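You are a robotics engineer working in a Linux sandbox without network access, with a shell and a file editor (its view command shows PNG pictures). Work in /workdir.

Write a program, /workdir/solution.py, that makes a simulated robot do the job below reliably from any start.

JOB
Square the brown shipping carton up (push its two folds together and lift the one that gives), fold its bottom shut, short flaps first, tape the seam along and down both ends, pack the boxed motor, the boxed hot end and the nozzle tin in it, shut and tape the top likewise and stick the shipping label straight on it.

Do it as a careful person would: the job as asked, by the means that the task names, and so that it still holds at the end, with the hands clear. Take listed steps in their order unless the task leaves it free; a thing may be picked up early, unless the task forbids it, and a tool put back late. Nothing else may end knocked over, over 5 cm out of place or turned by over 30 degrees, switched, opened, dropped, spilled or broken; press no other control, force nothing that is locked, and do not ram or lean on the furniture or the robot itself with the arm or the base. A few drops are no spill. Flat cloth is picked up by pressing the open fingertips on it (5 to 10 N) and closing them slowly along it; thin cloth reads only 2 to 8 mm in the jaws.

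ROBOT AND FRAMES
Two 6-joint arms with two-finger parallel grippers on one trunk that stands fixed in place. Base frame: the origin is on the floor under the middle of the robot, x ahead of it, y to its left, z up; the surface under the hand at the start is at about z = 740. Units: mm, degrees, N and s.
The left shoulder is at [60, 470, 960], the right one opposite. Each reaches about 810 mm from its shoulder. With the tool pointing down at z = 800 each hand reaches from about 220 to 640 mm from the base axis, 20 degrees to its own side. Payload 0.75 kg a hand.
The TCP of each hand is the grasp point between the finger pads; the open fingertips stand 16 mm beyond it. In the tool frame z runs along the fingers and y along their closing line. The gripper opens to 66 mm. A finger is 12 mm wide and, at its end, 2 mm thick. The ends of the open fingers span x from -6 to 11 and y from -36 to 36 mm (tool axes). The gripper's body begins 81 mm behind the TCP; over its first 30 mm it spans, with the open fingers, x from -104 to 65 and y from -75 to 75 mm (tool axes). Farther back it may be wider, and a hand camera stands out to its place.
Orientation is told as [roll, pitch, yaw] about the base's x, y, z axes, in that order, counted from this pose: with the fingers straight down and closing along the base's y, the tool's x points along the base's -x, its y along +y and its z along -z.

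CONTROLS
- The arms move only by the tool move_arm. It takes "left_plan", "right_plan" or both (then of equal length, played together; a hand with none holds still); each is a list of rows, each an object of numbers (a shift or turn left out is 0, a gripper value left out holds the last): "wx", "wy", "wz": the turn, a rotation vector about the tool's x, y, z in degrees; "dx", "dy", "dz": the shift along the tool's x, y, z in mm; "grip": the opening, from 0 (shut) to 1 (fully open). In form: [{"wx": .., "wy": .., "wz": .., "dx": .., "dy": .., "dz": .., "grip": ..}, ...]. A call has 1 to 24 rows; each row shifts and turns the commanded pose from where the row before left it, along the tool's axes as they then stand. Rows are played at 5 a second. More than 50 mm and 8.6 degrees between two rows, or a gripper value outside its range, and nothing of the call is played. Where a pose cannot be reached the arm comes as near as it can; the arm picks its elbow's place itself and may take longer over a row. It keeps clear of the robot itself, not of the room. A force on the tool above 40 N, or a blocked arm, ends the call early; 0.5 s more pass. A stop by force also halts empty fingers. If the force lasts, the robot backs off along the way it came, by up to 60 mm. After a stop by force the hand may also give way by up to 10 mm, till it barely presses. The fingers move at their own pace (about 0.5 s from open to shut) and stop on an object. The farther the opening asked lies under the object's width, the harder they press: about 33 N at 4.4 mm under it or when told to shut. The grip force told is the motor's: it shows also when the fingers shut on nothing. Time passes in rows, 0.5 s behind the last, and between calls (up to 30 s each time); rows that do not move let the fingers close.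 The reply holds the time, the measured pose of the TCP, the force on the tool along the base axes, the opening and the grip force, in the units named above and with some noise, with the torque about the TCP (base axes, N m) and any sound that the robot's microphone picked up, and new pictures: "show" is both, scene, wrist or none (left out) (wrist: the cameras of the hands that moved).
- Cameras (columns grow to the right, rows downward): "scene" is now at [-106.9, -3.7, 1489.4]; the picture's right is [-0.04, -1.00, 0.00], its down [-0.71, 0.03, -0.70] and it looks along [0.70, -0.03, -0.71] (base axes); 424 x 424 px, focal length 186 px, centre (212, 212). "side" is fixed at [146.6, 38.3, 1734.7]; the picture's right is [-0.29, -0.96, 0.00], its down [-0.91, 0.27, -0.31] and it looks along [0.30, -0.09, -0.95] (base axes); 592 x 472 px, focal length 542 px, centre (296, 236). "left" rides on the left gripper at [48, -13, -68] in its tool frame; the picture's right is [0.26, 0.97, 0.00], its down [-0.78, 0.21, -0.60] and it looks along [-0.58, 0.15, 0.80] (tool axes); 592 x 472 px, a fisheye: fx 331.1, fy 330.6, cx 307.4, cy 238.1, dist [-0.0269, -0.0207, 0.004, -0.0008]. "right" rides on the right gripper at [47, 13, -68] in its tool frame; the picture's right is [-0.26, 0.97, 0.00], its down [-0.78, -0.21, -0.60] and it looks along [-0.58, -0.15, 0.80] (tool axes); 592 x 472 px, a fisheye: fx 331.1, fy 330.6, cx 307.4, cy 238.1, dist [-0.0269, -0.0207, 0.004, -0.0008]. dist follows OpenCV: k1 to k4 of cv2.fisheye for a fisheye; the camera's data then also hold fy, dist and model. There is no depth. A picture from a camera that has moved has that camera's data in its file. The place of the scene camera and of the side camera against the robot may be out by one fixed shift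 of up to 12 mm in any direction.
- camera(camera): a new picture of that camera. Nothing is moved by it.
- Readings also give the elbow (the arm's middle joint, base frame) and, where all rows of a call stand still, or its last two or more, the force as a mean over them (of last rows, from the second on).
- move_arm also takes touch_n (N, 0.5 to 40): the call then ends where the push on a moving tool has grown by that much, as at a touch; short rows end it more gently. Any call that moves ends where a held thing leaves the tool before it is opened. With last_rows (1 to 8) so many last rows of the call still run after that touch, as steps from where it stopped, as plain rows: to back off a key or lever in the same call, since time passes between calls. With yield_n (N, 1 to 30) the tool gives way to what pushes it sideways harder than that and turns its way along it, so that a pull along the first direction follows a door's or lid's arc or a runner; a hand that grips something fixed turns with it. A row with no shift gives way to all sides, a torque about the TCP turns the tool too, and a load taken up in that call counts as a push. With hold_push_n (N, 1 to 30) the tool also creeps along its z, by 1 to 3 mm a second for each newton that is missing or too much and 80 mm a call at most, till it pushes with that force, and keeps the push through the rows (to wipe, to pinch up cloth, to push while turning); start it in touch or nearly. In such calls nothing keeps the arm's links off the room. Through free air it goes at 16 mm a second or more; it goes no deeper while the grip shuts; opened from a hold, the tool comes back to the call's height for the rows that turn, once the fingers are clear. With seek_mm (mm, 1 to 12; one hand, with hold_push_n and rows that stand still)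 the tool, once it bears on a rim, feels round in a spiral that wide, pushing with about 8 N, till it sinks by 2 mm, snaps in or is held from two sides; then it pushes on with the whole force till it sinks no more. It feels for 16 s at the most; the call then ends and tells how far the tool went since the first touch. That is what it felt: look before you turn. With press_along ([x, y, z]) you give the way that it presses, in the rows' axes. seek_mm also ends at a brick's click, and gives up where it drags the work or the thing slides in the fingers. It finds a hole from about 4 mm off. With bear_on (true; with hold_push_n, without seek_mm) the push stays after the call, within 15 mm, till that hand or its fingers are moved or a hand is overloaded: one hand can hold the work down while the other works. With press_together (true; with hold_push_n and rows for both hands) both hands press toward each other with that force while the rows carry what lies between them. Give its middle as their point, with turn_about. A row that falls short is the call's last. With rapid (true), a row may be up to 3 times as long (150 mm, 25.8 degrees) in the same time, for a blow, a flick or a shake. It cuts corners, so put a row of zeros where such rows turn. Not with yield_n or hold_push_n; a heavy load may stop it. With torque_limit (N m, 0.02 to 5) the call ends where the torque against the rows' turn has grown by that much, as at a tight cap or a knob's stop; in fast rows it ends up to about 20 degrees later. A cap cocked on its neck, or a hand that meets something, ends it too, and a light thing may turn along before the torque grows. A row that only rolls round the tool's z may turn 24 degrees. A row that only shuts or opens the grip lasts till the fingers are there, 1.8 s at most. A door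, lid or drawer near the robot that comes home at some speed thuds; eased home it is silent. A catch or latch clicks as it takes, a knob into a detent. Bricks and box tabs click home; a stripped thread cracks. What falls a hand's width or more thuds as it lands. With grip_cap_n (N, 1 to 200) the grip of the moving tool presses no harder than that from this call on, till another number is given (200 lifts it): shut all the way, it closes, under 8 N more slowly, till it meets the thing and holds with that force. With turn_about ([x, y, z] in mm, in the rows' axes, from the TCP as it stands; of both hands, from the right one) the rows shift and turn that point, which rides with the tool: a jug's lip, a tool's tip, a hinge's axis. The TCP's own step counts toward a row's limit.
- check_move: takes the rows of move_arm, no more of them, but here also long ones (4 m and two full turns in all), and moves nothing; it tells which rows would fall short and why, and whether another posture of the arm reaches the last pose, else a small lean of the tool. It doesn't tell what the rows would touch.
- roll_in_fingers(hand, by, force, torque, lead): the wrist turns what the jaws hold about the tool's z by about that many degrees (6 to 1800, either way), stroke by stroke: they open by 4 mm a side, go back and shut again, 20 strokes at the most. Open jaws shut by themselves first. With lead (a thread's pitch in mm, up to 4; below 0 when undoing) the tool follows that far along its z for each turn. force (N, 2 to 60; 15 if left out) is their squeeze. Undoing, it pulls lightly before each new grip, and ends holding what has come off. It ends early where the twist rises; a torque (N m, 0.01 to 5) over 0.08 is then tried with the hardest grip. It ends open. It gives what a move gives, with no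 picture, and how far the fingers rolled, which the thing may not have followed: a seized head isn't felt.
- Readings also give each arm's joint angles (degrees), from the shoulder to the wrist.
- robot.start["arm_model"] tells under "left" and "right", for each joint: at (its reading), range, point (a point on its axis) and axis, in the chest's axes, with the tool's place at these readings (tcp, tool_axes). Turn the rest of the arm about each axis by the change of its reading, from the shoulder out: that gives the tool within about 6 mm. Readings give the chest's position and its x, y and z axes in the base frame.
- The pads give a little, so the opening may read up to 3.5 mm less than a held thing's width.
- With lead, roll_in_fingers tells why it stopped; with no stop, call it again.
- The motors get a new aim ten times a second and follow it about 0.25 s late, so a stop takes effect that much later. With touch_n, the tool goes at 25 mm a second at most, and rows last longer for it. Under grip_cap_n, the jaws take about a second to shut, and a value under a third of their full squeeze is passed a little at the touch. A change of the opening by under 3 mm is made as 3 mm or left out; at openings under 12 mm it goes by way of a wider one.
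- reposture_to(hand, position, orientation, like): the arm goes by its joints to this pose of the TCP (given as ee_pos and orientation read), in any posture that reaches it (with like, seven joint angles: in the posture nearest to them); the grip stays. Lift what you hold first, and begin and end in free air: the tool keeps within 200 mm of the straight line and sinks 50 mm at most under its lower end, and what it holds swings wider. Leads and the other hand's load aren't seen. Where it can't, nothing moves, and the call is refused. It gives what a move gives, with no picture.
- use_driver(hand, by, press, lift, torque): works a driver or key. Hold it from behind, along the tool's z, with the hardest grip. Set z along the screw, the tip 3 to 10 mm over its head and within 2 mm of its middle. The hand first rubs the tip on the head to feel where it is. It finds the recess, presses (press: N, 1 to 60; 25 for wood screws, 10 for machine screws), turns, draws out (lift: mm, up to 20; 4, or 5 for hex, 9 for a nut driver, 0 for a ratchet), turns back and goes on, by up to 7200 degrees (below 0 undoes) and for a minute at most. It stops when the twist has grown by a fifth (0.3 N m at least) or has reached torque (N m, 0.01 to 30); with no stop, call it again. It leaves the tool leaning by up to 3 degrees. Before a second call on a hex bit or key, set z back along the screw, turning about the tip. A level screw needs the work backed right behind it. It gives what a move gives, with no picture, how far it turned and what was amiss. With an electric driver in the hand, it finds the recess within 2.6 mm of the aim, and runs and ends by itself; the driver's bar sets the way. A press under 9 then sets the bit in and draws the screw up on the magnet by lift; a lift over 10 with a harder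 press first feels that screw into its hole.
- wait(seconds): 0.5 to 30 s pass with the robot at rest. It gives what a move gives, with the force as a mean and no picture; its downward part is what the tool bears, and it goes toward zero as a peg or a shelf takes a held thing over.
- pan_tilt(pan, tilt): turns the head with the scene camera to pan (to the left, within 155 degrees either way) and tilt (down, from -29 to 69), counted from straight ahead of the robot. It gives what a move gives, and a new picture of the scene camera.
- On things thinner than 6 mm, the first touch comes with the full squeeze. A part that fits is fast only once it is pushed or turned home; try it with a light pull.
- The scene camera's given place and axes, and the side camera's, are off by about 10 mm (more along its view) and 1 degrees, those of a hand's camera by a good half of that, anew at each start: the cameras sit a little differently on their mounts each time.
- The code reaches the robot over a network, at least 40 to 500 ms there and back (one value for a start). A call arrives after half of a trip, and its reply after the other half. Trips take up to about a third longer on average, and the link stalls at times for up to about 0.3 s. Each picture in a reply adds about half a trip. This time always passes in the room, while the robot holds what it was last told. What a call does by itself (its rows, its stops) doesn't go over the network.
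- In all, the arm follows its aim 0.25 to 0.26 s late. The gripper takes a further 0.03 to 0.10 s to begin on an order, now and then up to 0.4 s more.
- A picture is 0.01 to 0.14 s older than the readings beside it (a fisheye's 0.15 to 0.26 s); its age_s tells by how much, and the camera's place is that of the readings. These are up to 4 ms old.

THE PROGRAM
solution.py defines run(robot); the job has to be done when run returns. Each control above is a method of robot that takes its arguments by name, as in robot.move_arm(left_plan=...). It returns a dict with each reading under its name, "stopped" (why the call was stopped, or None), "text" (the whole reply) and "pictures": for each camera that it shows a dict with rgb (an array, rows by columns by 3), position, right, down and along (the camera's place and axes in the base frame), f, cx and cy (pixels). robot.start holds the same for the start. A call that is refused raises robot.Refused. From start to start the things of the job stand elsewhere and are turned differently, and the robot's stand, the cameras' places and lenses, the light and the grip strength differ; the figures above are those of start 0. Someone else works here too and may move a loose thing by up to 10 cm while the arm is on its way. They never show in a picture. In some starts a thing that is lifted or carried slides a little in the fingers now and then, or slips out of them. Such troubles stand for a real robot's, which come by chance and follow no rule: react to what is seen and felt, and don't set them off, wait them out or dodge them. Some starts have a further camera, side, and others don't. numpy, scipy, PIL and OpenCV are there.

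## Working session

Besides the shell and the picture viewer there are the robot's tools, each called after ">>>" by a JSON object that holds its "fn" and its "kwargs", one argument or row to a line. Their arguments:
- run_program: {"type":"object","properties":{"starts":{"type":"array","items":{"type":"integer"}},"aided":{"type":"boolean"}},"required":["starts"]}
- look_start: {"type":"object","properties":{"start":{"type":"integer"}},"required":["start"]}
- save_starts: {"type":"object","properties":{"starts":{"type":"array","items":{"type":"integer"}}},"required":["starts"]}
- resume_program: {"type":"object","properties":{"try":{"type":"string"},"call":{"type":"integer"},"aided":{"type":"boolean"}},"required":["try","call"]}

Start 0 reads:
clock: 0.0
left_ee_pos: [384.6, 282.8, 1072.5]
left_orientation: [0.5, 0.7, -0.1]
left_contact_force: [-0.6, -0.2, -0.3]
left_ft_torque: [-0.02, 0.0, -0.05]
left_gripper_width: 66.1
left_grip_force: 0.1
left_joint angles: [30.0, 3.6, 0.0, 83.2, -0.1, 94.1, 29.9]
left_elbow: [127.9, 431.0, 1256.0]
right_ee_pos: [342.7, -79.2, 994.3]
right_orientation: [-0.8, 0.5, 0.3]
right_contact_force: [-1.2, 0.0, -0.6]
right_ft_torque: [-0.02, 0.03, 0.03]
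right_gripper_width: 66.1
right_grip_force: 0.0
right_joint angles: [54.1, 26.2, 0.0, 65.5, 0.0, 89.3, 53.7]
right_elbow: [169.0, -318.9, 1203.0]
chest position: [0.0, -0.1, 960.1]
chest axes: [[1.0, 0.0, 0.0], [0.0, 1.0, 0.0], [0.0, 0.0, 1.0]]
head pan, tilt: [-2.1, 45.2]
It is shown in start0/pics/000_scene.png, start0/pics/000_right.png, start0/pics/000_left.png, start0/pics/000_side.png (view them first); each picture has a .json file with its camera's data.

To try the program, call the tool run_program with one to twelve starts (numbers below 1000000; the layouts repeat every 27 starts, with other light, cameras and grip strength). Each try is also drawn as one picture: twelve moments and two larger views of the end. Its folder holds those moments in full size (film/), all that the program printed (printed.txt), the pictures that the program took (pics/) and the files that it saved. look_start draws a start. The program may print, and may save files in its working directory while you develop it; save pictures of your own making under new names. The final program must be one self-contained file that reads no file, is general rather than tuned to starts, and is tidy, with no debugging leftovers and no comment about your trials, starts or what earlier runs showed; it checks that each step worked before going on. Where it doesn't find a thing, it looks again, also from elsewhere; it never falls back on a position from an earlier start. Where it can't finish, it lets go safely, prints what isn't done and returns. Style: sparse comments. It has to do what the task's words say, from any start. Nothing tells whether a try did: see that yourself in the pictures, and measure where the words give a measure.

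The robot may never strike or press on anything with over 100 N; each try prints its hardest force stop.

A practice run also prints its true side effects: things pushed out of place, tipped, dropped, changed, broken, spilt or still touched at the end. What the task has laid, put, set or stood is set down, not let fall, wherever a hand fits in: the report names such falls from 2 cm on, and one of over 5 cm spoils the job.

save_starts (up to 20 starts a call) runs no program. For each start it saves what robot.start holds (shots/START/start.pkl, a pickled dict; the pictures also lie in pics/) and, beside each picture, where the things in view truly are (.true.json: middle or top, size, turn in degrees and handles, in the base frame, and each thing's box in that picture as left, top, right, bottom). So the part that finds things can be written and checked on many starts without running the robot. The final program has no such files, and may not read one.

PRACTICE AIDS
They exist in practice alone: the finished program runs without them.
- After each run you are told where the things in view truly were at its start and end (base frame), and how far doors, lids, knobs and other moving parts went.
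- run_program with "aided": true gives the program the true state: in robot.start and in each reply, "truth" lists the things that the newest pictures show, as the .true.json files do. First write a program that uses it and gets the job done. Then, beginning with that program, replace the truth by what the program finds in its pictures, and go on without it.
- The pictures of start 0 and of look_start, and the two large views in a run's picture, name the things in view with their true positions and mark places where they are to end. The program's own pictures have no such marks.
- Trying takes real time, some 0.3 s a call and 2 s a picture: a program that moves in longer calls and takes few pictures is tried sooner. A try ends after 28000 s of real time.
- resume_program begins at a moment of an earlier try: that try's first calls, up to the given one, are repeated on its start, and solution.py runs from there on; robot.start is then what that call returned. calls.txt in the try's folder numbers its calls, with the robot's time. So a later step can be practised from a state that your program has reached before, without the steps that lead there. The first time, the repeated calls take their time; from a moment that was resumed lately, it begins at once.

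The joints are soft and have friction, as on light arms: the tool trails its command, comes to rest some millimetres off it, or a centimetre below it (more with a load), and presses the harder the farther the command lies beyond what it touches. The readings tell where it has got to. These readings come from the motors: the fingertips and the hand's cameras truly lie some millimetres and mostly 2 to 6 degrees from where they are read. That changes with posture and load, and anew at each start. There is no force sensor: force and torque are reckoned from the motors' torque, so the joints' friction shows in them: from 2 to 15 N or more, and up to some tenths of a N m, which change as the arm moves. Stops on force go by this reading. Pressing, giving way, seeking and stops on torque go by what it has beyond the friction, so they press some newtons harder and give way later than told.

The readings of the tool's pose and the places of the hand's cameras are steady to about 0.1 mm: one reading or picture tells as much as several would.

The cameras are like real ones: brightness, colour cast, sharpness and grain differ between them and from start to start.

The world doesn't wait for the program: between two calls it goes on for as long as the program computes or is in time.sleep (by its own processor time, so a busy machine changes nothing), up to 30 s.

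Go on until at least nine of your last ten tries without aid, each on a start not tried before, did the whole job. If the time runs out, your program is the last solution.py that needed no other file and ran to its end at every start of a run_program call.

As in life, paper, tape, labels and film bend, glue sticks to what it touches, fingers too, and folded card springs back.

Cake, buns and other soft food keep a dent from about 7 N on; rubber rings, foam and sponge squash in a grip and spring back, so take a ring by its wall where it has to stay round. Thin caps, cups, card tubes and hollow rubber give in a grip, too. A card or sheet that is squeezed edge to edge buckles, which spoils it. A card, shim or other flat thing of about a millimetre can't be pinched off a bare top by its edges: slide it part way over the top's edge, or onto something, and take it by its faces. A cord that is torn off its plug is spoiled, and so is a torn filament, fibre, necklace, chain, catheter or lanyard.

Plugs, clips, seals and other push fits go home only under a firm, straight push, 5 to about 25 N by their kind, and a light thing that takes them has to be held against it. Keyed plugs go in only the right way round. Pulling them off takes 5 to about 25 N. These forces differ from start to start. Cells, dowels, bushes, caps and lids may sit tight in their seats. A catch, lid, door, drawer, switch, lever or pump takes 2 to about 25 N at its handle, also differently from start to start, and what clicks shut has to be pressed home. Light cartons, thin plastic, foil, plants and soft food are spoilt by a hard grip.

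```bash
cd /workdir; ls -laR . | head -50; cat start0/pics/*.json; nproc; free -g; python3 -V
```

```text
.:
total 16
drwxr-xr-x  4 agent agent 4096 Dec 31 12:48 .
drwxr-xr-x 22 root  root  4096 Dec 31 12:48 ..
drwxr-xr-x  2 agent agent 4096 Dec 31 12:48 pics
drwxr-xr-x  3 agent agent 4096 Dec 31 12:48 start0

./pics:
total 8
drwxr-xr-x 2 agent agent 4096 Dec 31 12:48 .
drwxr-xr-x 4 agent agent 4096 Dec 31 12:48 ..

./start0:
total 12
drwxr-xr-x 3 agent agent 4096 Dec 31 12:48 .
drwxr-xr-x 4 agent agent 4096 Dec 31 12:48 ..
drwxr-xr-x 2 agent agent 4096 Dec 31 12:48 pics

./start0/pics:
total 1484
drwxr-xr-x 2 agent agent   4096 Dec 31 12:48 .
drwxr-xr-x 3 agent agent   4096 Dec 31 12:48 ..
-rw-r--r-- 1 agent agent    273 Jan  1  1970 000_left.json
-rw-r--r-- 1 agent agent 372663 Jan  1  1970 000_left.png
-rw-r--r-- 1 agent agent    275 Jan  1  1970 000_right.json
-rw-r--r-- 1 agent agent 442029 Jan  1  1970 000_right.png
-rw-r--r-- 1 agent agent    195 Jan  1  1970 000_scene.json
-rw-r--r-- 1 agent agent 274277 Jan  1  1970 000_scene.png
-rw-r--r-- 1 agent agent    195 Jan  1  1970 000_side.json
-rw-r--r-- 1 agent agent 402740 Jan  1  1970 000_side.png
{"position": [336.7, 269.1, 1141.3], "right": [-0.2555, 0.9668, 0.0107], "down": [0.7821, 0.2001, 0.5902], "along": [0.5685, 0.1591, -0.8072], "f": 331.1, "cx": 307.4, "cy": 238.1, "fy": 330.6, "dist": [-0.0269, -0.0207, 0.004, -0.0008], "model": "fisheye", "age_s": 0.207}{"position": [295.7, -65.7, 1062.6], "right": [0.2496, 0.9682, -0.0157], "down": [0.7816, -0.1919, 0.5935], "along": [0.5716, -0.1604, -0.8047], "f": 331.1, "cx": 307.4, "cy": 238.1, "fy": 330.6, "dist": [-0.0269, -0.0207, 0.004, -0.0008], "model": "fisheye", "age_s": 0.159}{"position": [-106.9, -3.7, 1489.4], "right": [-0.037, -0.9993, 0.0], "down": [-0.7097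, 0.0263, -0.7041], "along": [0.7036, -0.026, -0.7101], "f": 185.9, "cx": 212.0, "cy": 212.0, "age_s": 0.043}{"position": [146.6, 38.3, 1734.7], "right": [-0.2865, -0.9581, 0.0], "down": [-0.9115, 0.2726, -0.308], "along": [0.2951, -0.0882, -0.9514], "f": 542.5, "cx": 296.0, "cy": 236.0, "age_s": 0.084}2
               total        used        free      shared  buff/cache   available
Mem:               3           0           3           0           0           3
Swap:              0           0           0
Python 3.13.15
```

View /workdir/start0/pics/000_scene.png

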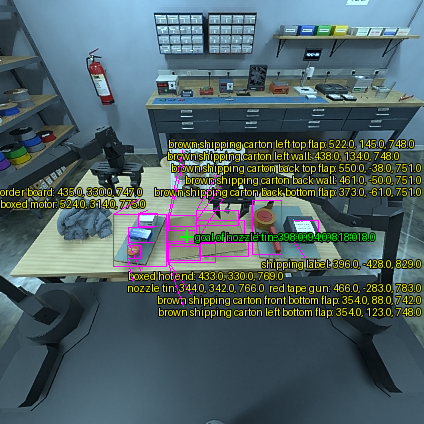

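View /workdir/start0/pics/000_side.png

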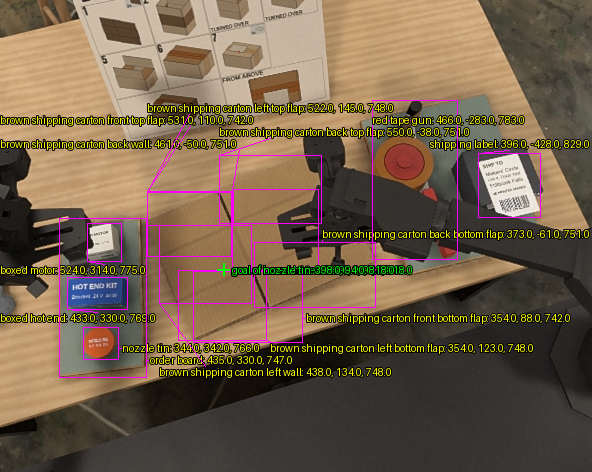

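View /workdir/start0/pics/000_left.png

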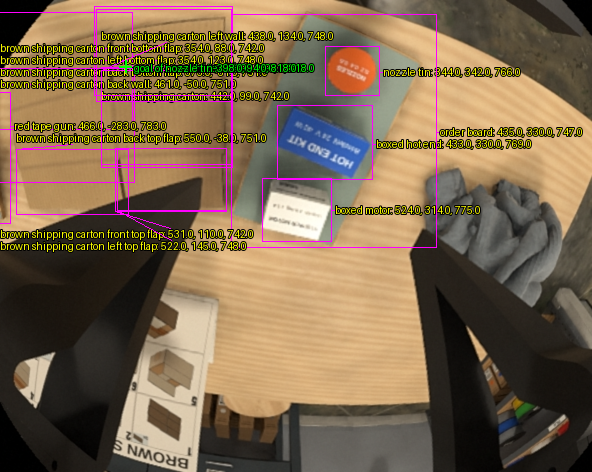

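View /workdir/start0/pics/000_right.png

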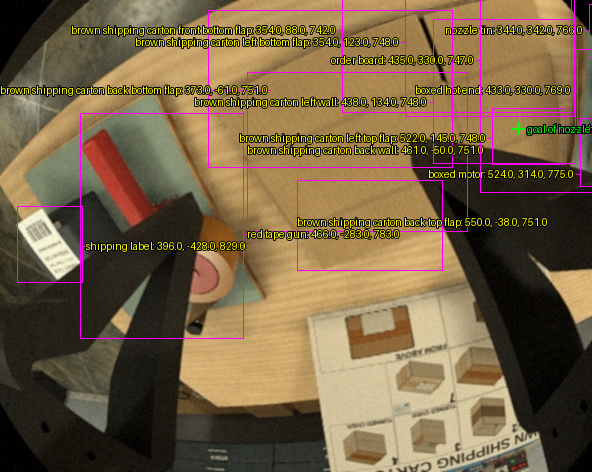

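>>> {"fn": "save_starts", "kwargs": {
  "starts": [0,1,2,3,4,5,6,7,8,9,10,11,12,13,14,15,16,17,18,19]
}}

```text
shots/0: start.pkl, pics/000_scene.true.json, pics/000_right.true.json, pics/000_left.true.json, pics/000_side.true.json
shots/1: start.pkl, pics/000_scene.true.json, pics/000_right.true.json, pics/000_left.true.json, pics/000_side.true.json
shots/2: start.pkl, pics/000_scene.true.json, pics/000_right.true.json, pics/000_left.true.json, pics/000_side.true.json
shots/3: start.pkl, pics/000_scene.true.json, pics/000_right.true.json, pics/000_left.true.json, pics/000_side.true.json
shots/4: start.pkl, pics/000_scene.true.json, pics/000_right.true.json, pics/000_left.true.json, pics/000_side.true.json
shots/5: start.pkl, pics/000_scene.true.json, pics/000_right.true.json, pics/000_left.true.json, pics/000_side.true.json
shots/6: start.pkl, pics/000_scene.true.json, pics/000_right.true.json, pics/000_left.true.json, pics/000_side.true.json
shots/7: start.pkl, pics/000_scene.true.json, pics/000_right.true.json, pics/000_left.true.json, pics/000_side.true.json
shots/8: start.pkl, pics/000_scene.true.json, pics/000_right.true.json, pics/000_left.true.json, pics/000_side.true.json
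shots/9: start.pkl, pics/000_scene.true.json, pics/000_right.true.json, pics/000_left.true.json, pics/000_side.true.json
shots/10: start.pkl, pics/000_scene.true.json, pics/000_right.true.json, pics/000_left.true.json, pics/000_side.true.json
shots/11: start.pkl, pics/000_scene.true.json, pics/000_right.true.json, pics/000_left.true.json, pics/000_side.true.json
shots/12: start.pkl, pics/000_scene.true.json, pics/000_right.true.json, pics/000_left.true.json, pics/000_side.true.json
shots/13: start.pkl, pics/000_scene.true.json, pics/000_right.true.json, pics/000_left.true.json, pics/000_side.true.json
shots/14: start.pkl, pics/000_scene.true.json, pics/000_right.true.json, pics/000_left.true.json, pics/000_side.true.json
shots/15: start.pkl, pics/000_scene.true.json, pics/000_right.true.json, pics/000_left.true.json, pics/000_side.true.json
shots/16: start.pkl, pics/000_scene.true.json, pics/000_right.true.json, pics/000_left.true.json, pics/000_side.true.json
shots/17: start.pkl, pics/000_scene.true.json, pics/000_right.true.json, pics/000_left.true.json, pics/000_side.true.json
shots/18: start.pkl, pics/000_scene.true.json, pics/000_right.true.json, pics/000_left.true.json, pics/000_side.true.json
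shots/19: start.pkl, pics/000_scene.true.json, pics/000_right.true.json, pics/000_left.true.json, pics/000_side.true.json
```

```bash
cd /workdir; ls -R shots | head -40; cat shots/0/pics/*side.true.json
```

```text
shots:
0
1
10
11
12
13
14
15
16
17
18
19
2
3
4
5
6
7
8
9

shots/0:
pics
start.pkl

shots/0/pics:
000_left.json
000_left.png
000_left.true.json
000_right.json
000_right.png
000_right.true.json
000_scene.json
000_scene.png
000_scene.true.json
000_side.json
000_side.png
000_side.true.json

{"time_s": 0.0, "things": [{"name": "brown shipping carton", "centre": [442.0, 99.0, 742.0], "size": [220.0, 101.0, 4.0], "yaw": -83.0, "tilt": 0, "foot_top_z": [740.0, 743.0]}, {"name": "boxed motor", "centre": [524.0, 314.0, 775.0], "size": [72.0, 50.0, 42.0], "yaw": -95.0, "tilt": 0, "foot_top_z": [754.0, 796.0], "box": [87, 223, 121, 261]}, {"name": "brown shipping carton inside", "top": [398.0, 94.0, 818.0], "size": [208.0, 138.0], "yaw": -83.0}, {"name": "boxed hot end", "centre": [433.0, 330.0, 769.0], "size": [96.0, 48.0, 30.0], "yaw": -104.0, "tilt": 0, "foot_top_z": [754.0, 784.0], "box": [67, 277, 127, 309]}, {"name": "nozzle tin", "centre": [344.0, 342.0, 766.0], "size": [53.0, 53.0, 24.0], "yaw": -100.0, "tilt": 0, "foot_top_z": [754.0, 778.0], "box": [83, 327, 118, 359]}, {"name": "shipping label", "centre": [396.0, -428.0, 829.0], "size": [76.0, 114.0, 0.0], "yaw": -93.0, "tilt": 0, "foot_top_z": [828.0, 830.0], "box": [478, 153, 540, 217]}, {"name": "brown shipping carton back bottom flap", "centre": [373.0, -61.0, 751.0], "handles": [[348.0, -100.0, 751.0]], "moves": "turns", "axis": [0.13, -0.99, 0.0], "pivot": [411.0, -56.0, 751.0], "now": 0.0, "shut_open": [90.0, 0.0], "box": [254, 242, 375, 307]}, {"name": "brown shipping carton back wall", "centre": [461.0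, -50.0, 751.0], "moves": "turns", "axis": [-0.99, -0.13, 0.0], "pivot": [475.0, -159.0, 749.0], "now": 178.0, "shut_open": [90.0, 0.0], "box": [232, 189, 318, 271]}, {"name": "brown shipping carton front bottom flap", "centre": [354.0, 88.0, 742.0], "handles": [[320.0, 120.0, 742.0]], "moves": "turns", "axis": [-0.13, 0.99, 0.0], "pivot": [392.0, 93.0, 742.0], "now": 0.0, "shut_open": [90.0, 0.0], "box": [193, 271, 302, 342]}, {"name": "brown shipping carton left bottom flap", "centre": [354.0, 123.0, 748.0], "handles": [[327.0, 96.0, 749.0]], "moves": "turns", "axis": [0.13, -0.99, 0.03], "pivot": [392.0, 128.0, 748.0], "now": 0.0, "shut_open": [90.0, 0.0], "box": [178, 270, 266, 340]}, {"name": "brown shipping carton back top flap", "centre": [550.0, -38.0, 751.0], "handles": [[579.0, -34.0, 751.0]], "moves": "turns", "axis": [-0.13, 0.99, 0.0], "pivot": [512.0, -43.0, 751.0], "now": 0.0, "shut_open": [90.0, 0.0], "box": [219, 155, 321, 223]}, {"name": "red tape gun", "centre": [466.0, -283.0, 783.0], "size": [307.0, 125.0, 58.0], "yaw": -1.0, "tilt": 0, "foot_top_z": [754.0, 812.0], "handles": [[372.0, -298.0, 783.0]], "box": [372, 100, 457, 259]}, {"name": "order board", "centre": [435.0, 330.0, 747.0], "size": [150.0, 280.0, 14.0], "yaw": -100.0, "tilt": 0, "foot_top_z": [740.0, 754.0], "box": [59, 218, 146, 377]}, {"name": "brown shipping carton left wall", "centre": [438.0, 134.0, 748.0], "moves": "turns", "axis": [-0.99, -0.13, 0.0], "pivot": [448.0, 60.0, 749.0], "now": 2.0, "shut_open": [90.0, 0.0], "box": [159, 225, 251, 303]}, {"name": "brown shipping carton front top flap", "centre": [531.0, 110.0, 742.0], "handles": [[560.0, 114.0, 742.0]], "moves": "turns", "axis": [0.13, -0.99, 0.0], "pivot": [493.0, 106.0, 742.0], "now": 0.0, "shut_open": [90.0, 0.0], "box":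 [147, 191, 233, 225]}, {"name": "brown shipping carton left top flap", "centre": [522.0, 145.0, 748.0], "handles": [[552.0, 149.0, 748.0]], "moves": "turns", "axis": [-0.13, 0.99, -0.03], "pivot": [484.0, 140.0, 748.0], "now": 0.0, "shut_open": [90.0, 0.0], "box": [147, 192, 231, 256]}]}
```

>>> {"fn": "save_starts", "kwargs": {
  "starts": [20,21,22,23,24,25,26]
}}

```text
shots/20: start.pkl, pics/000_scene.true.json, pics/000_right.true.json, pics/000_left.true.json, pics/000_side.true.json
shots/21: start.pkl, pics/000_scene.true.json, pics/000_right.true.json, pics/000_left.true.json, pics/000_side.true.json
shots/22: start.pkl, pics/000_scene.true.json, pics/000_right.true.json, pics/000_left.true.json, pics/000_side.true.json
shots/23: start.pkl, pics/000_scene.true.json, pics/000_right.true.json, pics/000_left.true.json, pics/000_side.true.json
shots/24: start.pkl, pics/000_scene.true.json, pics/000_right.true.json, pics/000_left.true.json, pics/000_side.true.json
shots/25: start.pkl, pics/000_scene.true.json, pics/000_right.true.json, pics/000_left.true.json, pics/000_side.true.json
shots/26: start.pkl, pics/000_scene.true.json, pics/000_right.true.json, pics/000_left.true.json, pics/000_side.true.json
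```

```bash
cd /workdir; cat > t1.py <<'E'
import pickle, json, glob, numpy as np
s=pickle.load(open('shots/0/start.pkl','rb'))
for k,v in s.items():
    if k=='pictures':
        for c,p in v.items(): print(c,{a:(b.shape if a=='rgb' else b) for a,b in p.items()})
    else: print(k,repr(v))
for i in range(20):
    T={}
    for f in glob.glob(f'shots/{i}/pics/*.true.json'):
        for t in json.load(open(f))['things']: T[t['name']]=t
    print('----',i)
    for n,t in T.items():
        if 'flap' in n or 'wall' in n: 
            continue
        print('  ',n,t.get('centre',t.get('top')),t.get('size'),t.get('yaw'),t.get('handles',''))
    print([ (n.replace('brown shipping carton ',''),t['now']) for n,t in T.items() if 'flap' in n or 'wall' in n])
E
python3 t1.py; pip list 2>/dev/null
```

```text
stopped None
text 'clock: 0.0\nleft_ee_pos: [384.6, 282.8, 1072.5]\nleft_orientation: [0.5, 0.7, -0.1]\nleft_contact_force: [-0.6, -0.2, -0.3]\nleft_ft_torque: [-0.02, 0.0, -0.05]\nleft_gripper_width: 66.1\nleft_grip_force: 0.1\nleft_joint angles: [30.0, 3.6, 0.0, 83.2, -0.1, 94.1, 29.9]\nleft_elbow: [127.9, 431.0, 1256.0]\nright_ee_pos: [342.7, -79.2, 994.3]\nright_orientation: [-0.8, 0.5, 0.3]\nright_contact_force: [-1.2, 0.0, -0.6]\nright_ft_torque: [-0.02, 0.03, 0.03]\nright_gripper_width: 66.1\nright_grip_force: 0.0\nright_joint angles: [54.1, 26.2, 0.0, 65.5, 0.0, 89.3, 53.7]\nright_elbow: [169.0, -318.9, 1203.0]\nchest position: [0.0, -0.1, 960.1]\nchest axes: [[1.0, 0.0, 0.0], [0.0, 1.0, 0.0], [0.0, 0.0, 1.0]]\nhead pan, tilt: [-2.1, 45.2]'
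clock 0.0
left_ee_pos [384.6, 282.8, 1072.5]
left_orientation [0.5, 0.7, -0.1]
left_contact_force [-0.6, -0.2, -0.3]
left_ft_torque [-0.02, 0.0, -0.05]
left_gripper_width 66.1
left_grip_force 0.1
left_joint angles [30.0, 3.6, 0.0, 83.2, -0.1, 94.1, 29.9]
left_elbow [127.9, 431.0, 1256.0]
right_ee_pos [342.7, -79.2, 994.3]
right_orientation [-0.8, 0.5, 0.3]
right_contact_force [-1.2, 0.0, -0.6]
right_ft_torque [-0.02, 0.03, 0.03]
right_gripper_width 66.1
right_grip_force 0.0
right_joint angles [54.1, 26.2, 0.0, 65.5, 0.0, 89.3, 53.7]
right_elbow [169.0, -318.9, 1203.0]
chest position [0.0, -0.1, 960.1]
chest axes [[1.0, 0.0, 0.0], [0.0, 1.0, 0.0], [0.0, 0.0, 1.0]]
head pan, tilt [-2.1, 45.2]
scene {'position': array([-106.9,   -3.7, 1489.4]), 'right': array([-0.037 , -0.9993,  0.    ]), 'down': array([-0.7097,  0.0263, -0.7041]), 'along': array([ 0.7036, -0.026 , -0.7101]), 'f': 185.9, 'cx': 212.0, 'cy': 212.0, 'age_s': 0.043, 'rgb': (424, 424, 3)}
right {'position': array([ 295.7,  -65.7, 1062.6]), 'right': array([ 0.2496,  0.9682, -0.0157]), 'down': array([ 0.7816, -0.1919,  0.5935]), 'along': array([ 0.5716, -0.1604, -0.8047]), 'f': 331.1, 'cx': 307.4, 'cy': 238.1, 'fy': 330.6, 'dist': array([-0.0269, -0.0207,  0.004 , -0.0008]), 'model': 'fisheye', 'age_s': 0.159, 'rgb': (472, 592, 3)}
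left {'position': array([ 336.7,  269.1, 1141.3]), 'right': array([-0.2555,  0.9668,  0.0107]), 'down': array([0.7821, 0.2001, 0.5902]), 'along': array([ 0.5685,  0.1591, -0.8072]), 'f': 331.1, 'cx': 307.4, 'cy': 238.1, 'fy': 330.6, 'dist': array([-0.0269, -0.0207,  0.004 , -0.0008]), 'model': 'fisheye', 'age_s': 0.207, 'rgb': (472, 592, 3)}
side {'position': array([ 146.6,   38.3, 1734.7]), 'right': array([-0.2865, -0.9581,  0.    ]), 'down': array([-0.9115,  0.2726, -0.308 ]), 'along': array([ 0.2951, -0.0882, -0.9514]), 'f': 542.5, 'cx': 296.0, 'cy': 236.0, 'age_s': 0.084, 'rgb': (472, 592, 3)}
arm_model {'left': {'at': [30.02, 3.63, 0.01, 83.17, -0.09, 94.1, 29.9], 'range': [[-175.0, 175.0], [-104.0, 70.0], [0.0, 0.0], [2.0, 178.0], [-175.0, 175.0], [-105.0, 126.0], [-175.0, 175.0]], 'point': [[60.0, 470.0, -48.0], [60.0, 470.0, 0.0], [60.0, 470.0, 0.0], [127.9, 430.8, 295.6], [300.8, 330.8, 306.8], [387.2, 280.9, 312.4], [385.9, 281.8, 207.7]], 'axis': [[0.0, 0.0, -1.0], [0.5003, 0.8658, 0.0], [0.0, 0.0, 0.0], [0.5003, 0.8658, 0.0], [-0.8645, 0.4996, -0.0559], [0.5003, 0.8659, 0.0015], [0.0128, -0.0091, 0.9999]], 'slides': [False, False, False, False, False, False, False], 'tcp': [384.8, 282.7, 112.7], 'tool_axes': [[-0.9999, 0.0012, 0.012], [0.0013, 1.0, 0.0091], [-0.012, 0.0091, -0.9999]]}, 'right': {'at': [54.11, 26.2, 0.01, 65.48, 0.02, 89.29, 53.72], 'range': [[-175.0, 175.0], [-104.0, 70.0], [0.0, 0.0], [2.0, 178.0], [-175.0, 175.0], [-105.0, 126.0], [-175.0, 175.0]], 'point': [[60.0, -470.0, -48.1], [60.0, -470.0, 0.0], [60.0, -470.0, 0.0], [169.0, -319.4, 242.9], [286.2, -157.5, 237.0], [344.8, -76.5, 234.1], [343.7, -77.9, 129.4]], 'axis': [[0.0, 0.0, 1.0], [-0.8101, 0.5863, 0.0], [0.0, 0.0, 0.0], [-0.8101, 0.5863, 0.0], [0.586, 0.8098, -0.0293], [-0.8101,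 0.5863, 0.0003], [-0.0101, -0.0135, -0.9999]], 'slides': [False, False, False, False, False, False, False], 'tcp': [342.8, -79.2, 34.4], 'tool_axes': [[-0.9999, -0.0059, 0.0094], [-0.0061, 0.9999, -0.0134], [-0.0093, -0.0135, -0.9999]]}}
---- 0
   brown shipping carton [442.0, 99.0, 742.0] [220.0, 101.0, 4.0] -83.0 
   boxed motor [524.0, 314.0, 775.0] [72.0, 50.0, 42.0] -95.0 
   brown shipping carton inside [398.0, 94.0, 818.0] [208.0, 138.0] -83.0 
   boxed hot end [433.0, 330.0, 769.0] [96.0, 48.0, 30.0] -104.0 
   nozzle tin [344.0, 342.0, 766.0] [53.0, 53.0, 24.0] -100.0 
   shipping label [396.0, -428.0, 829.0] [76.0, 114.0, 0.0] -93.0 
   red tape gun [466.0, -283.0, 783.0] [307.0, 125.0, 58.0] -1.0 [[372.0, -298.0, 783.0]]
   order board [435.0, 330.0, 747.0] [150.0, 280.0, 14.0] -100.0 
[('back bottom flap', 0.0), ('back wall', 178.0), ('front bottom flap', 0.0), ('left bottom flap', 0.0), ('back top flap', 0.0), ('left wall', 2.0), ('front top flap', 0.0), ('left top flap', 0.0)]
---- 1
   boxed motor [514.0, 315.0, 775.0] [72.0, 50.0, 42.0] -84.0 
   brown shipping carton inside [369.0, 76.0, 818.0] [208.0, 138.0] -96.0 
   boxed hot end [422.0, 313.0, 769.0] [96.0, 48.0, 30.0] -93.0 
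   nozzle tin [332.0, 306.0, 766.0] [53.0, 53.0, 24.0] -89.0 
   shipping label [439.0, -452.0, 829.0] [76.0, 114.0, 0.0] -79.0 
   red tape gun [471.0, -294.0, 783.0] [307.0, 125.0, 58.0] 13.0 [[384.0, -332.0, 783.0]]
   order board [424.0, 313.0, 747.0] [150.0, 280.0, 14.0] -89.0 
   packing tool board [490.0, -373.0, 747.0] [270.0, 330.0, 14.0] -79.0 
[('back bottom flap', 0.0), ('back wall', 178.0), ('front bottom flap', 0.0), ('back top flap', 0.0), ('left bottom flap', 0.0), ('left wall', 2.0), ('front top flap', 0.0), ('left top flap', 0.0)]
---- 2
   brown shipping carton [457.0, 70.0, 742.0] [220.0, 101.0, 4.0] -94.0 
   boxed motor [539.0, 323.0, 775.0] [72.0, 50.0, 42.0] -107.0 
   brown shipping carton inside [412.0, 74.0, 818.0] [208.0, 138.0] -94.0 
   boxed hot end [454.0, 357.0, 769.0] [96.0, 48.0, 30.0] -116.0 
   nozzle tin [369.0, 387.0, 766.0] [53.0, 53.0, 24.0] -112.0 
   shipping label [385.0, -443.0, 829.0] [76.0, 114.0, 0.0] -91.0 
   red tape gun [450.0, -295.0, 783.0] [307.0, 125.0, 58.0] 1.0 [[357.0, -314.0, 783.0]]
   order board [456.0, 356.0, 747.0] [150.0, 280.0, 14.0] -112.0 
[('back bottom flap', 0.0), ('back wall', 178.0), ('front bottom flap', 0.0), ('left bottom flap', 0.0), ('back top flap', 0.0), ('left wall', 2.0), ('front top flap', 0.0), ('left top flap', 0.0)]
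---- 3
   brown shipping carton [444.0, 83.0, 742.0] [220.0, 101.0, 4.0] -88.0 
   boxed motor [528.0, 338.0, 775.0] [72.0, 50.0, 42.0] -73.0 
   brown shipping carton inside [400.0, 82.0, 818.0] [208.0, 138.0] -88.0 
   boxed hot end [438.0, 319.0, 769.0] [96.0, 48.0, 30.0] -82.0 
   nozzle tin [351.0, 295.0, 766.0] [53.0, 53.0, 24.0] -78.0 
   shipping label [394.0, -401.0, 829.0] [76.0, 114.0, 0.0] -104.0 
   order board [440.0, 319.0, 747.0] [150.0, 280.0, 14.0] -78.0 
   red tape gun [491.0, -272.0, 783.0] [307.0, 125.0, 58.0] -12.0 [[396.0, -269.0, 783.0]]
[('back bottom flap', 0.0), ('front bottom flap', 0.0), ('left bottom flap', 0.0), ('back wall', 178.0), ('left wall', 2.0), ('left top flap', 0.0), ('back top flap', 0.0), ('front top flap', 0.0)]
---- 4
   brown shipping carton [429.0, 107.0, 742.0] [220.0, 101.0, 4.0] -66.0 
   boxed motor [574.0, 352.0, 775.0] [72.0, 50.0, 42.0] -88.0 
   brown shipping carton inside [388.0, 89.0, 818.0] [208.0, 138.0] -66.0 
   boxed hot end [482.0, 356.0, 769.0] [96.0, 48.0, 30.0] -97.0 
   nozzle tin [392.0, 356.0, 766.0] [53.0, 53.0, 24.0] -93.0 
   shipping label [417.0, -443.0, 829.0] [76.0, 114.0, 0.0] -90.0 
   order board [484.0, 356.0, 747.0] [150.0, 280.0, 14.0] -93.0 
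   red tape gun [479.0, -293.0, 783.0] [307.0, 125.0, 58.0] 2.0 [[387.0, -314.0, 783.0]]
[('back bottom flap', 0.0), ('front bottom flap', 0.0), ('back wall', 178.0), ('left bottom flap', 0.0), ('left wall', 2.0), ('back top flap', 0.0), ('front top flap', 0.0), ('left top flap', 0.0)]
---- 5
   boxed motor [531.0, 355.0, 775.0] [72.0, 50.0, 42.0] -70.0 
   brown shipping carton inside [424.0, 67.0, 818.0] [208.0, 138.0] -102.0 
   boxed hot end [442.0, 332.0, 769.0] [96.0, 48.0, 30.0] -79.0 
   nozzle tin [356.0, 305.0, 766.0] [53.0, 53.0, 24.0] -75.0 
   shipping label [424.0, -455.0, 829.0] [76.0, 114.0, 0.0] -88.0 
   order board [444.0, 332.0, 747.0] [150.0, 280.0, 14.0] -75.0 
   red tape gun [480.0, -303.0, 783.0] [307.0, 125.0, 58.0] 4.0 [[388.0, -328.0, 783.0]]
   packing tool board [486.0, -384.0, 747.0] [270.0, 330.0, 14.0] -88.0 
[('back bottom flap', 0.0), ('back wall', 178.0), ('front bottom flap', 0.0), ('left bottom flap', 0.0), ('back top flap', 0.0), ('left wall', 2.0), ('front top flap', 0.0), ('left top flap', 0.0)]
---- 6
   boxed motor [518.0, 357.0, 775.0] [72.0, 50.0, 42.0] -86.0 
   brown shipping carton inside [369.0, 89.0, 818.0] [208.0, 138.0] -85.0 
   boxed hot end [426.0, 358.0, 769.0] [96.0, 48.0, 30.0] -95.0 
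   nozzle tin [336.0, 355.0, 766.0] [53.0, 53.0, 24.0] -91.0 
   shipping label [391.0, -400.0, 829.0] [76.0, 114.0, 0.0] -92.0 
   red tape gun [459.0, -253.0, 783.0] [307.0, 125.0, 58.0] 0.0 [[365.0, -270.0, 783.0]]
   order board [428.0, 358.0, 747.0] [150.0, 280.0, 14.0] -91.0 
   packing tool board [458.0, -334.0, 747.0] [270.0, 330.0, 14.0] -92.0 
[('back bottom flap', 0.0), ('back wall', 178.0), ('front bottom flap', 0.0), ('left bottom flap', 0.0), ('left wall', 2.0), ('back top flap', 0.0), ('front top flap', 0.0), ('left top flap', 0.0)]
---- 7
   brown shipping carton [419.0, 55.0, 742.0] [220.0, 101.0, 4.0] -91.0 
   boxed motor [517.0, 331.0, 775.0] [72.0, 50.0, 42.0] -95.0 
   brown shipping carton inside [374.0, 55.0, 818.0] [208.0, 138.0] -91.0 
   boxed hot end [427.0, 346.0, 769.0] [96.0, 48.0, 30.0] -104.0 
   nozzle tin [337.0, 357.0, 766.0] [53.0, 53.0, 24.0] -100.0 
   shipping label [443.0, -424.0, 829.0] [76.0, 114.0, 0.0] -84.0 
   red tape gun [490.0, -269.0, 783.0] [307.0, 125.0, 58.0] 8.0 [[400.0, -299.0, 783.0]]
   order board [429.0, 346.0, 747.0] [150.0, 280.0, 14.0] -100.0 
[('back bottom flap', 0.0), ('back wall', 178.0), ('front bottom flap', 0.0), ('back top flap', 0.0), ('left bottom flap', 0.0), ('left wall', 2.0), ('front top flap', 0.0), ('left top flap', 0.0)]
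---- 8
   brown shipping carton [424.0, 63.0, 742.0] [220.0, 101.0, 4.0] -89.0 
   boxed motor [571.0, 329.0, 775.0] [72.0, 50.0, 42.0] -93.0 
   brown shipping carton inside [379.0, 62.0, 818.0] [208.0, 138.0] -89.0 
   boxed hot end [480.0, 343.0, 769.0] [96.0, 48.0, 30.0] -102.0 
   nozzle tin [390.0, 352.0, 766.0] [53.0, 53.0, 24.0] -98.0 
   shipping label [432.0, -454.0, 829.0] [76.0, 114.0, 0.0] -81.0 
   red tape gun [471.0, -297.0, 783.0] [307.0, 125.0, 58.0] 11.0 [[382.0, -332.0, 783.0]]
   order board [482.0, 342.0, 747.0] [150.0, 280.0, 14.0] -98.0 
[('back bottom flap', 0.0), ('back wall', 178.0), ('front bottom flap', 0.0), ('left bottom flap', 0.0), ('back top flap', 0.0), ('left wall', 2.0), ('front top flap', 0.0), ('left top flap', 0.0)]
---- 9
   boxed motor [547.0, 327.0, 775.0] [72.0, 50.0, 42.0] -80.0 
   brown shipping carton inside [384.0, 54.0, 818.0] [208.0, 138.0] -85.0 
   boxed hot end [456.0, 318.0, 769.0] [96.0, 48.0, 30.0] -89.0 
   nozzle tin [366.0, 306.0, 766.0] [53.0, 53.0, 24.0] -85.0 
   shipping label [407.0, -447.0, 829.0] [76.0, 114.0, 0.0] -92.0 
   order board [458.0, 318.0, 747.0] [150.0, 280.0, 14.0] -85.0 
   red tape gun [473.0, -300.0, 783.0] [307.0, 125.0, 58.0] 0.0 [[380.0, -318.0, 783.0]]
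[('back bottom flap', 0.0), ('front bottom flap', 0.0), ('left bottom flap', 0.0), ('back wall', 178.0), ('left wall', 2.0), ('back top flap', 0.0), ('left top flap', 0.0), ('front top flap', 0.0)]
---- 10
   brown shipping carton [430.0, 92.0, 742.0] [220.0, 101.0, 4.0] -75.0 
   boxed motor [515.0, 351.0, 775.0] [72.0, 50.0, 42.0] -80.0 
   brown shipping carton inside [387.0, 80.0, 818.0] [208.0, 138.0] -75.0 
   boxed hot end [424.0, 343.0, 769.0] [96.0, 48.0, 30.0] -89.0 
   nozzle tin [334.0, 331.0, 766.0] [53.0, 53.0, 24.0] -85.0 
   shipping label [419.0, -400.0, 829.0] [76.0, 114.0, 0.0] -96.0 
   order board [426.0, 343.0, 747.0] [150.0, 280.0, 14.0] -85.0 
   red tape gun [497.0, -259.0, 783.0] [307.0, 125.0, 58.0] -4.0 [[403.0, -269.0, 783.0]]
[('back bottom flap', 0.0), ('front bottom flap', 0.0), ('left bottom flap', 0.0), ('left wall', 2.0), ('back wall', 178.0), ('left top flap', 0.0), ('front top flap', 0.0), ('back top flap', 0.0)]
---- 11
   boxed motor [554.0, 344.0, 775.0] [72.0, 50.0, 42.0] -72.0 
   brown shipping carton inside [429.0, 77.0, 818.0] [208.0, 138.0] -93.0 
   boxed hot end [464.0, 323.0, 769.0] [96.0, 48.0, 30.0] -81.0 
   nozzle tin [377.0, 299.0, 766.0] [53.0, 53.0, 24.0] -77.0 
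   shipping label [433.0, -433.0, 829.0] [76.0, 114.0, 0.0] -95.0 
   red tape gun [509.0, -290.0, 783.0] [307.0, 125.0, 58.0] -3.0 [[415.0, -302.0, 783.0]]
   order board [466.0, 323.0, 747.0] [150.0, 280.0, 14.0] -77.0 
   packing tool board [504.0, -371.0, 747.0] [270.0, 330.0, 14.0] -95.0 
[('back bottom flap', 0.0), ('back wall', 178.0), ('front bottom flap', 0.0), ('left bottom flap', 0.0), ('back top flap', 0.0), ('left wall', 2.0), ('front top flap', 0.0), ('left top flap', 0.0)]
---- 12
   boxed motor [516.0, 330.0, 775.0] [72.0, 50.0, 42.0] -91.0 
   brown shipping carton inside [407.0, 122.0, 818.0] [208.0, 138.0] -94.0 
   boxed hot end [425.0, 339.0, 769.0] [96.0, 48.0, 30.0] -100.0 
   nozzle tin [335.0, 344.0, 766.0] [53.0, 53.0, 24.0] -96.0 
   shipping label [394.0, -426.0, 829.0] [76.0, 114.0, 0.0] -96.0 
   red tape gun [470.0, -284.0, 783.0] [307.0, 125.0, 58.0] -4.0 [[376.0, -296.0, 783.0]]
   order board [427.0, 339.0, 747.0] [150.0, 280.0, 14.0] -96.0 
   packing tool board [465.0, -365.0, 747.0] [270.0, 330.0, 14.0] -96.0 
[('back bottom flap', 0.0), ('back wall', 178.0), ('back top flap', 0.0), ('front bottom flap', 0.0), ('left bottom flap', 0.0), ('left wall', 2.0), ('front top flap', 0.0), ('left top flap', 0.0)]
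---- 13
   brown shipping carton [395.0, 66.0, 742.0] [220.0, 101.0, 4.0] -101.0 
   boxed motor [492.0, 293.0, 775.0] [72.0, 50.0, 42.0] -93.0 
   brown shipping carton inside [351.0, 74.0, 818.0] [208.0, 138.0] -101.0 
   boxed hot end [401.0, 306.0, 769.0] [96.0, 48.0, 30.0] -102.0 
   nozzle tin [311.0, 315.0, 766.0] [53.0, 53.0, 24.0] -98.0 
   shipping label [373.0, -437.0, 829.0] [76.0, 114.0, 0.0] -96.0 
   order board [403.0, 306.0, 747.0] [150.0, 280.0, 14.0] -98.0 
   grey work t-shirt [472.0, 583.0, 784.0] None None 
[('back wall', 178.0), ('back bottom flap', 0.0), ('back top flap', 0.0), ('front bottom flap', 0.0), ('left wall', 2.0), ('left bottom flap', 0.0), ('front top flap', 0.0), ('left top flap', 0.0)]
---- 14
   boxed motor [517.0, 320.0, 775.0] [72.0, 50.0, 42.0] -85.0 
   brown shipping carton inside [410.0, 114.0, 818.0] [208.0, 138.0] -109.0 
   boxed hot end [425.0, 320.0, 769.0] [96.0, 48.0, 30.0] -94.0 
   nozzle tin [335.0, 315.0, 766.0] [53.0, 53.0, 24.0] -90.0 
   shipping label [441.0, -424.0, 829.0] [76.0, 114.0, 0.0] -82.0 
   red tape gun [481.0, -268.0, 783.0] [307.0, 125.0, 58.0] 10.0 [[392.0, -302.0, 783.0]]
   order board [427.0, 320.0, 747.0] [150.0, 280.0, 14.0] -90.0 
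   packing tool board [495.0, -348.0, 747.0] [270.0, 330.0, 14.0] -82.0 
[('back bottom flap', 0.0), ('back wall', 178.0), ('back top flap', 0.0), ('front bottom flap', 0.0), ('left bottom flap', 0.0), ('left wall', 2.0), ('front top flap', 0.0), ('left top flap', 0.0)]
---- 15
   brown shipping carton [437.0, 82.0, 742.0] [220.0, 101.0, 4.0] -81.0 
   boxed motor [560.0, 342.0, 775.0] [72.0, 50.0, 42.0] -87.0 
   brown shipping carton inside [393.0, 75.0, 818.0] [208.0, 138.0] -81.0 
   boxed hot end [468.0, 346.0, 769.0] [96.0, 48.0, 30.0] -96.0 
   nozzle tin [378.0, 345.0, 766.0] [53.0, 53.0, 24.0] -92.0 
   shipping label [407.0, -402.0, 829.0] [76.0, 114.0, 0.0] -92.0 
   order board [470.0, 346.0, 747.0] [150.0, 280.0, 14.0] -92.0 
   red tape gun [473.0, -255.0, 783.0] [307.0, 125.0, 58.0] 0.0 [[380.0, -273.0, 783.0]]
   grey work t-shirt [522.0, 632.0, 784.0] None None 
[('back bottom flap', 0.0), ('back wall', 178.0), ('front bottom flap', 0.0), ('left bottom flap', 0.0), ('back top flap', 0.0), ('left wall', 2.0), ('front top flap', 0.0)]
---- 16
   brown shipping carton [471.0, 92.0, 742.0] [220.0, 101.0, 4.0] -92.0 
   boxed motor [564.0, 334.0, 775.0] [72.0, 50.0, 42.0] -77.0 
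   brown shipping carton inside [427.0, 93.0, 818.0] [208.0, 138.0] -92.0 
   boxed hot end [473.0, 321.0, 769.0] [96.0, 48.0, 30.0] -86.0 
   nozzle tin [384.0, 305.0, 766.0] [53.0, 53.0, 24.0] -82.0 
   shipping label [435.0, -420.0, 829.0] [76.0, 114.0, 0.0] -88.0 
   order board [475.0, 322.0, 747.0] [150.0, 280.0, 14.0] -82.0 
   red tape gun [492.0, -269.0, 783.0] [307.0, 125.0, 58.0] 4.0 [[400.0, -293.0, 783.0]]
[('back bottom flap', 0.0), ('back wall', 178.0), ('front bottom flap', 0.0), ('back top flap', 0.0), ('left bottom flap', 0.0), ('left wall', 2.0), ('front top flap', 0.0), ('left top flap', 0.0)]
---- 17
   brown shipping carton [461.0, 92.0, 742.0] [220.0, 101.0, 4.0] -97.0 
   boxed motor [562.0, 348.0, 775.0] [72.0, 50.0, 42.0] -91.0 
   brown shipping carton inside [416.0, 97.0, 818.0] [208.0, 138.0] -97.0 
   boxed hot end [470.0, 358.0, 769.0] [96.0, 48.0, 30.0] -100.0 
   nozzle tin [380.0, 364.0, 766.0] [53.0, 53.0, 24.0] -96.0 
   shipping label [403.0, -397.0, 829.0] [76.0, 114.0, 0.0] -103.0 
   order board [472.0, 358.0, 747.0] [150.0, 280.0, 14.0] -96.0 
   red tape gun [497.0, -266.0, 783.0] [307.0, 125.0, 58.0] -11.0 [[402.0, -265.0, 783.0]]
[('back bottom flap', 0.0), ('left bottom flap', 0.0), ('left wall', 2.0), ('back wall', 178.0), ('front bottom flap', 0.0), ('left top flap', 0.0), ('back top flap', 0.0), ('front top flap', 0.0)]
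---- 18
   brown shipping carton [396.0, 52.0, 742.0] [220.0, 101.0, 4.0] -72.0 
   boxed motor [566.0, 328.0, 775.0] [72.0, 50.0, 42.0] -83.0 
   brown shipping carton inside [354.0, 38.0, 818.0] [208.0, 138.0] -72.0 
   boxed hot end [474.0, 325.0, 769.0] [96.0, 48.0, 30.0] -92.0 
   nozzle tin [384.0, 318.0, 766.0] [53.0, 53.0, 24.0] -88.0 
   shipping label [403.0, -439.0, 829.0] [76.0, 114.0, 0.0] -92.0 
   order board [476.0, 325.0, 747.0] [150.0, 280.0, 14.0] -88.0 
   grey work t-shirt [522.0, 632.0, 784.0] None None 
[('back bottom flap', 0.0), ('front bottom flap', 0.0), ('left bottom flap', 0.0), ('back wall', 178.0), ('left top flap', 0.0), ('left wall', 2.0), ('front top flap', 0.0), ('back top flap', 0.0)]
---- 19
   brown shipping carton [471.0, 66.0, 742.0] [220.0, 101.0, 4.0] -86.0 
   boxed motor [539.0, 332.0, 775.0] [72.0, 50.0, 42.0] -86.0 
   brown shipping carton inside [427.0, 63.0, 818.0] [208.0, 138.0] -86.0 
   boxed hot end [447.0, 334.0, 769.0] [96.0, 48.0, 30.0] -95.0 
   nozzle tin [357.0, 332.0, 766.0] [53.0, 53.0, 24.0] -91.0 
   shipping label [403.0, -419.0, 829.0] [76.0, 114.0, 0.0] -94.0 
   order board [449.0, 334.0, 747.0] [150.0, 280.0, 14.0] -91.0 
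   red tape gun [475.0, -274.0, 783.0] [307.0, 125.0, 58.0] -2.0 [[381.0, -288.0, 783.0]]
[('back bottom flap', 0.0), ('front bottom flap', 0.0), ('back wall', 178.0), ('left bottom flap', 0.0), ('left wall', 2.0), ('back top flap', 0.0), ('front top flap', 0.0), ('left top flap', 0.0)]
```

```bash
cd /workdir; mkdir -p v; cat > t2.py <<'E'
import cv2, numpy as np, os
ims=[]
for i in range(27):
    f=f'shots/{i}/pics/000_side.png'
    print(i,os.path.exists(f),end='; ')
for i in [1,2,3,4,5,6]:
    ims.append(cv2.imread(f'shots/{i}/pics/000_side.png'))
cv2.imwrite('v/a.png',np.vstack([np.hstack(ims[:3]),np.hstack(ims[3:])]))
im=cv2.imread('shots/0/pics/000_side.png')
cv2.imwrite('v/b.png',cv2.resize(im,None,fx=2.5,fy=2.5,interpolation=cv2.INTER_CUBIC))
E
python3 t2.py; python3 -c "
import numpy, scipy, cv2, PIL; print(numpy.__version__, scipy.__version__, cv2.__version__)
import pkgutil; print([m.name for m in pkgutil.iter_modules() if 'site-packages' in str(m.module_finder)])"; which gcc g++ cc
```

```text
0 True; 1 True; 2 True; 3 True; 4 True; 5 True; 6 True; 7 True; 8 True; 9 True; 10 True; 11 True; 12 True; 13 True; 14 True; 15 True; 16 True; 17 True; 18 True; 19 True; 20 True; 21 True; 22 True; 23 True; 24 True; 25 True; 26 True; 2.3.5 1.16.1 4.12.0
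['OpenGL', 'PIL', 'absl', 'etils', 'fsspec', 'glfw', 'importlib_resources', 'mujoco', 'numpy', 'scipy', 'typing_extensions', 'zipp']which: no gcc in (/usr/local/sbin:/usr/local/bin:/usr/sbin:/usr/bin:/sbin:/bin)
which: no g++ in (/usr/local/sbin:/usr/local/bin:/usr/sbin:/usr/bin:/sbin:/bin)
which: no cc in (/usr/local/sbin:/usr/local/bin:/usr/sbin:/usr/bin:/sbin:/bin)
```

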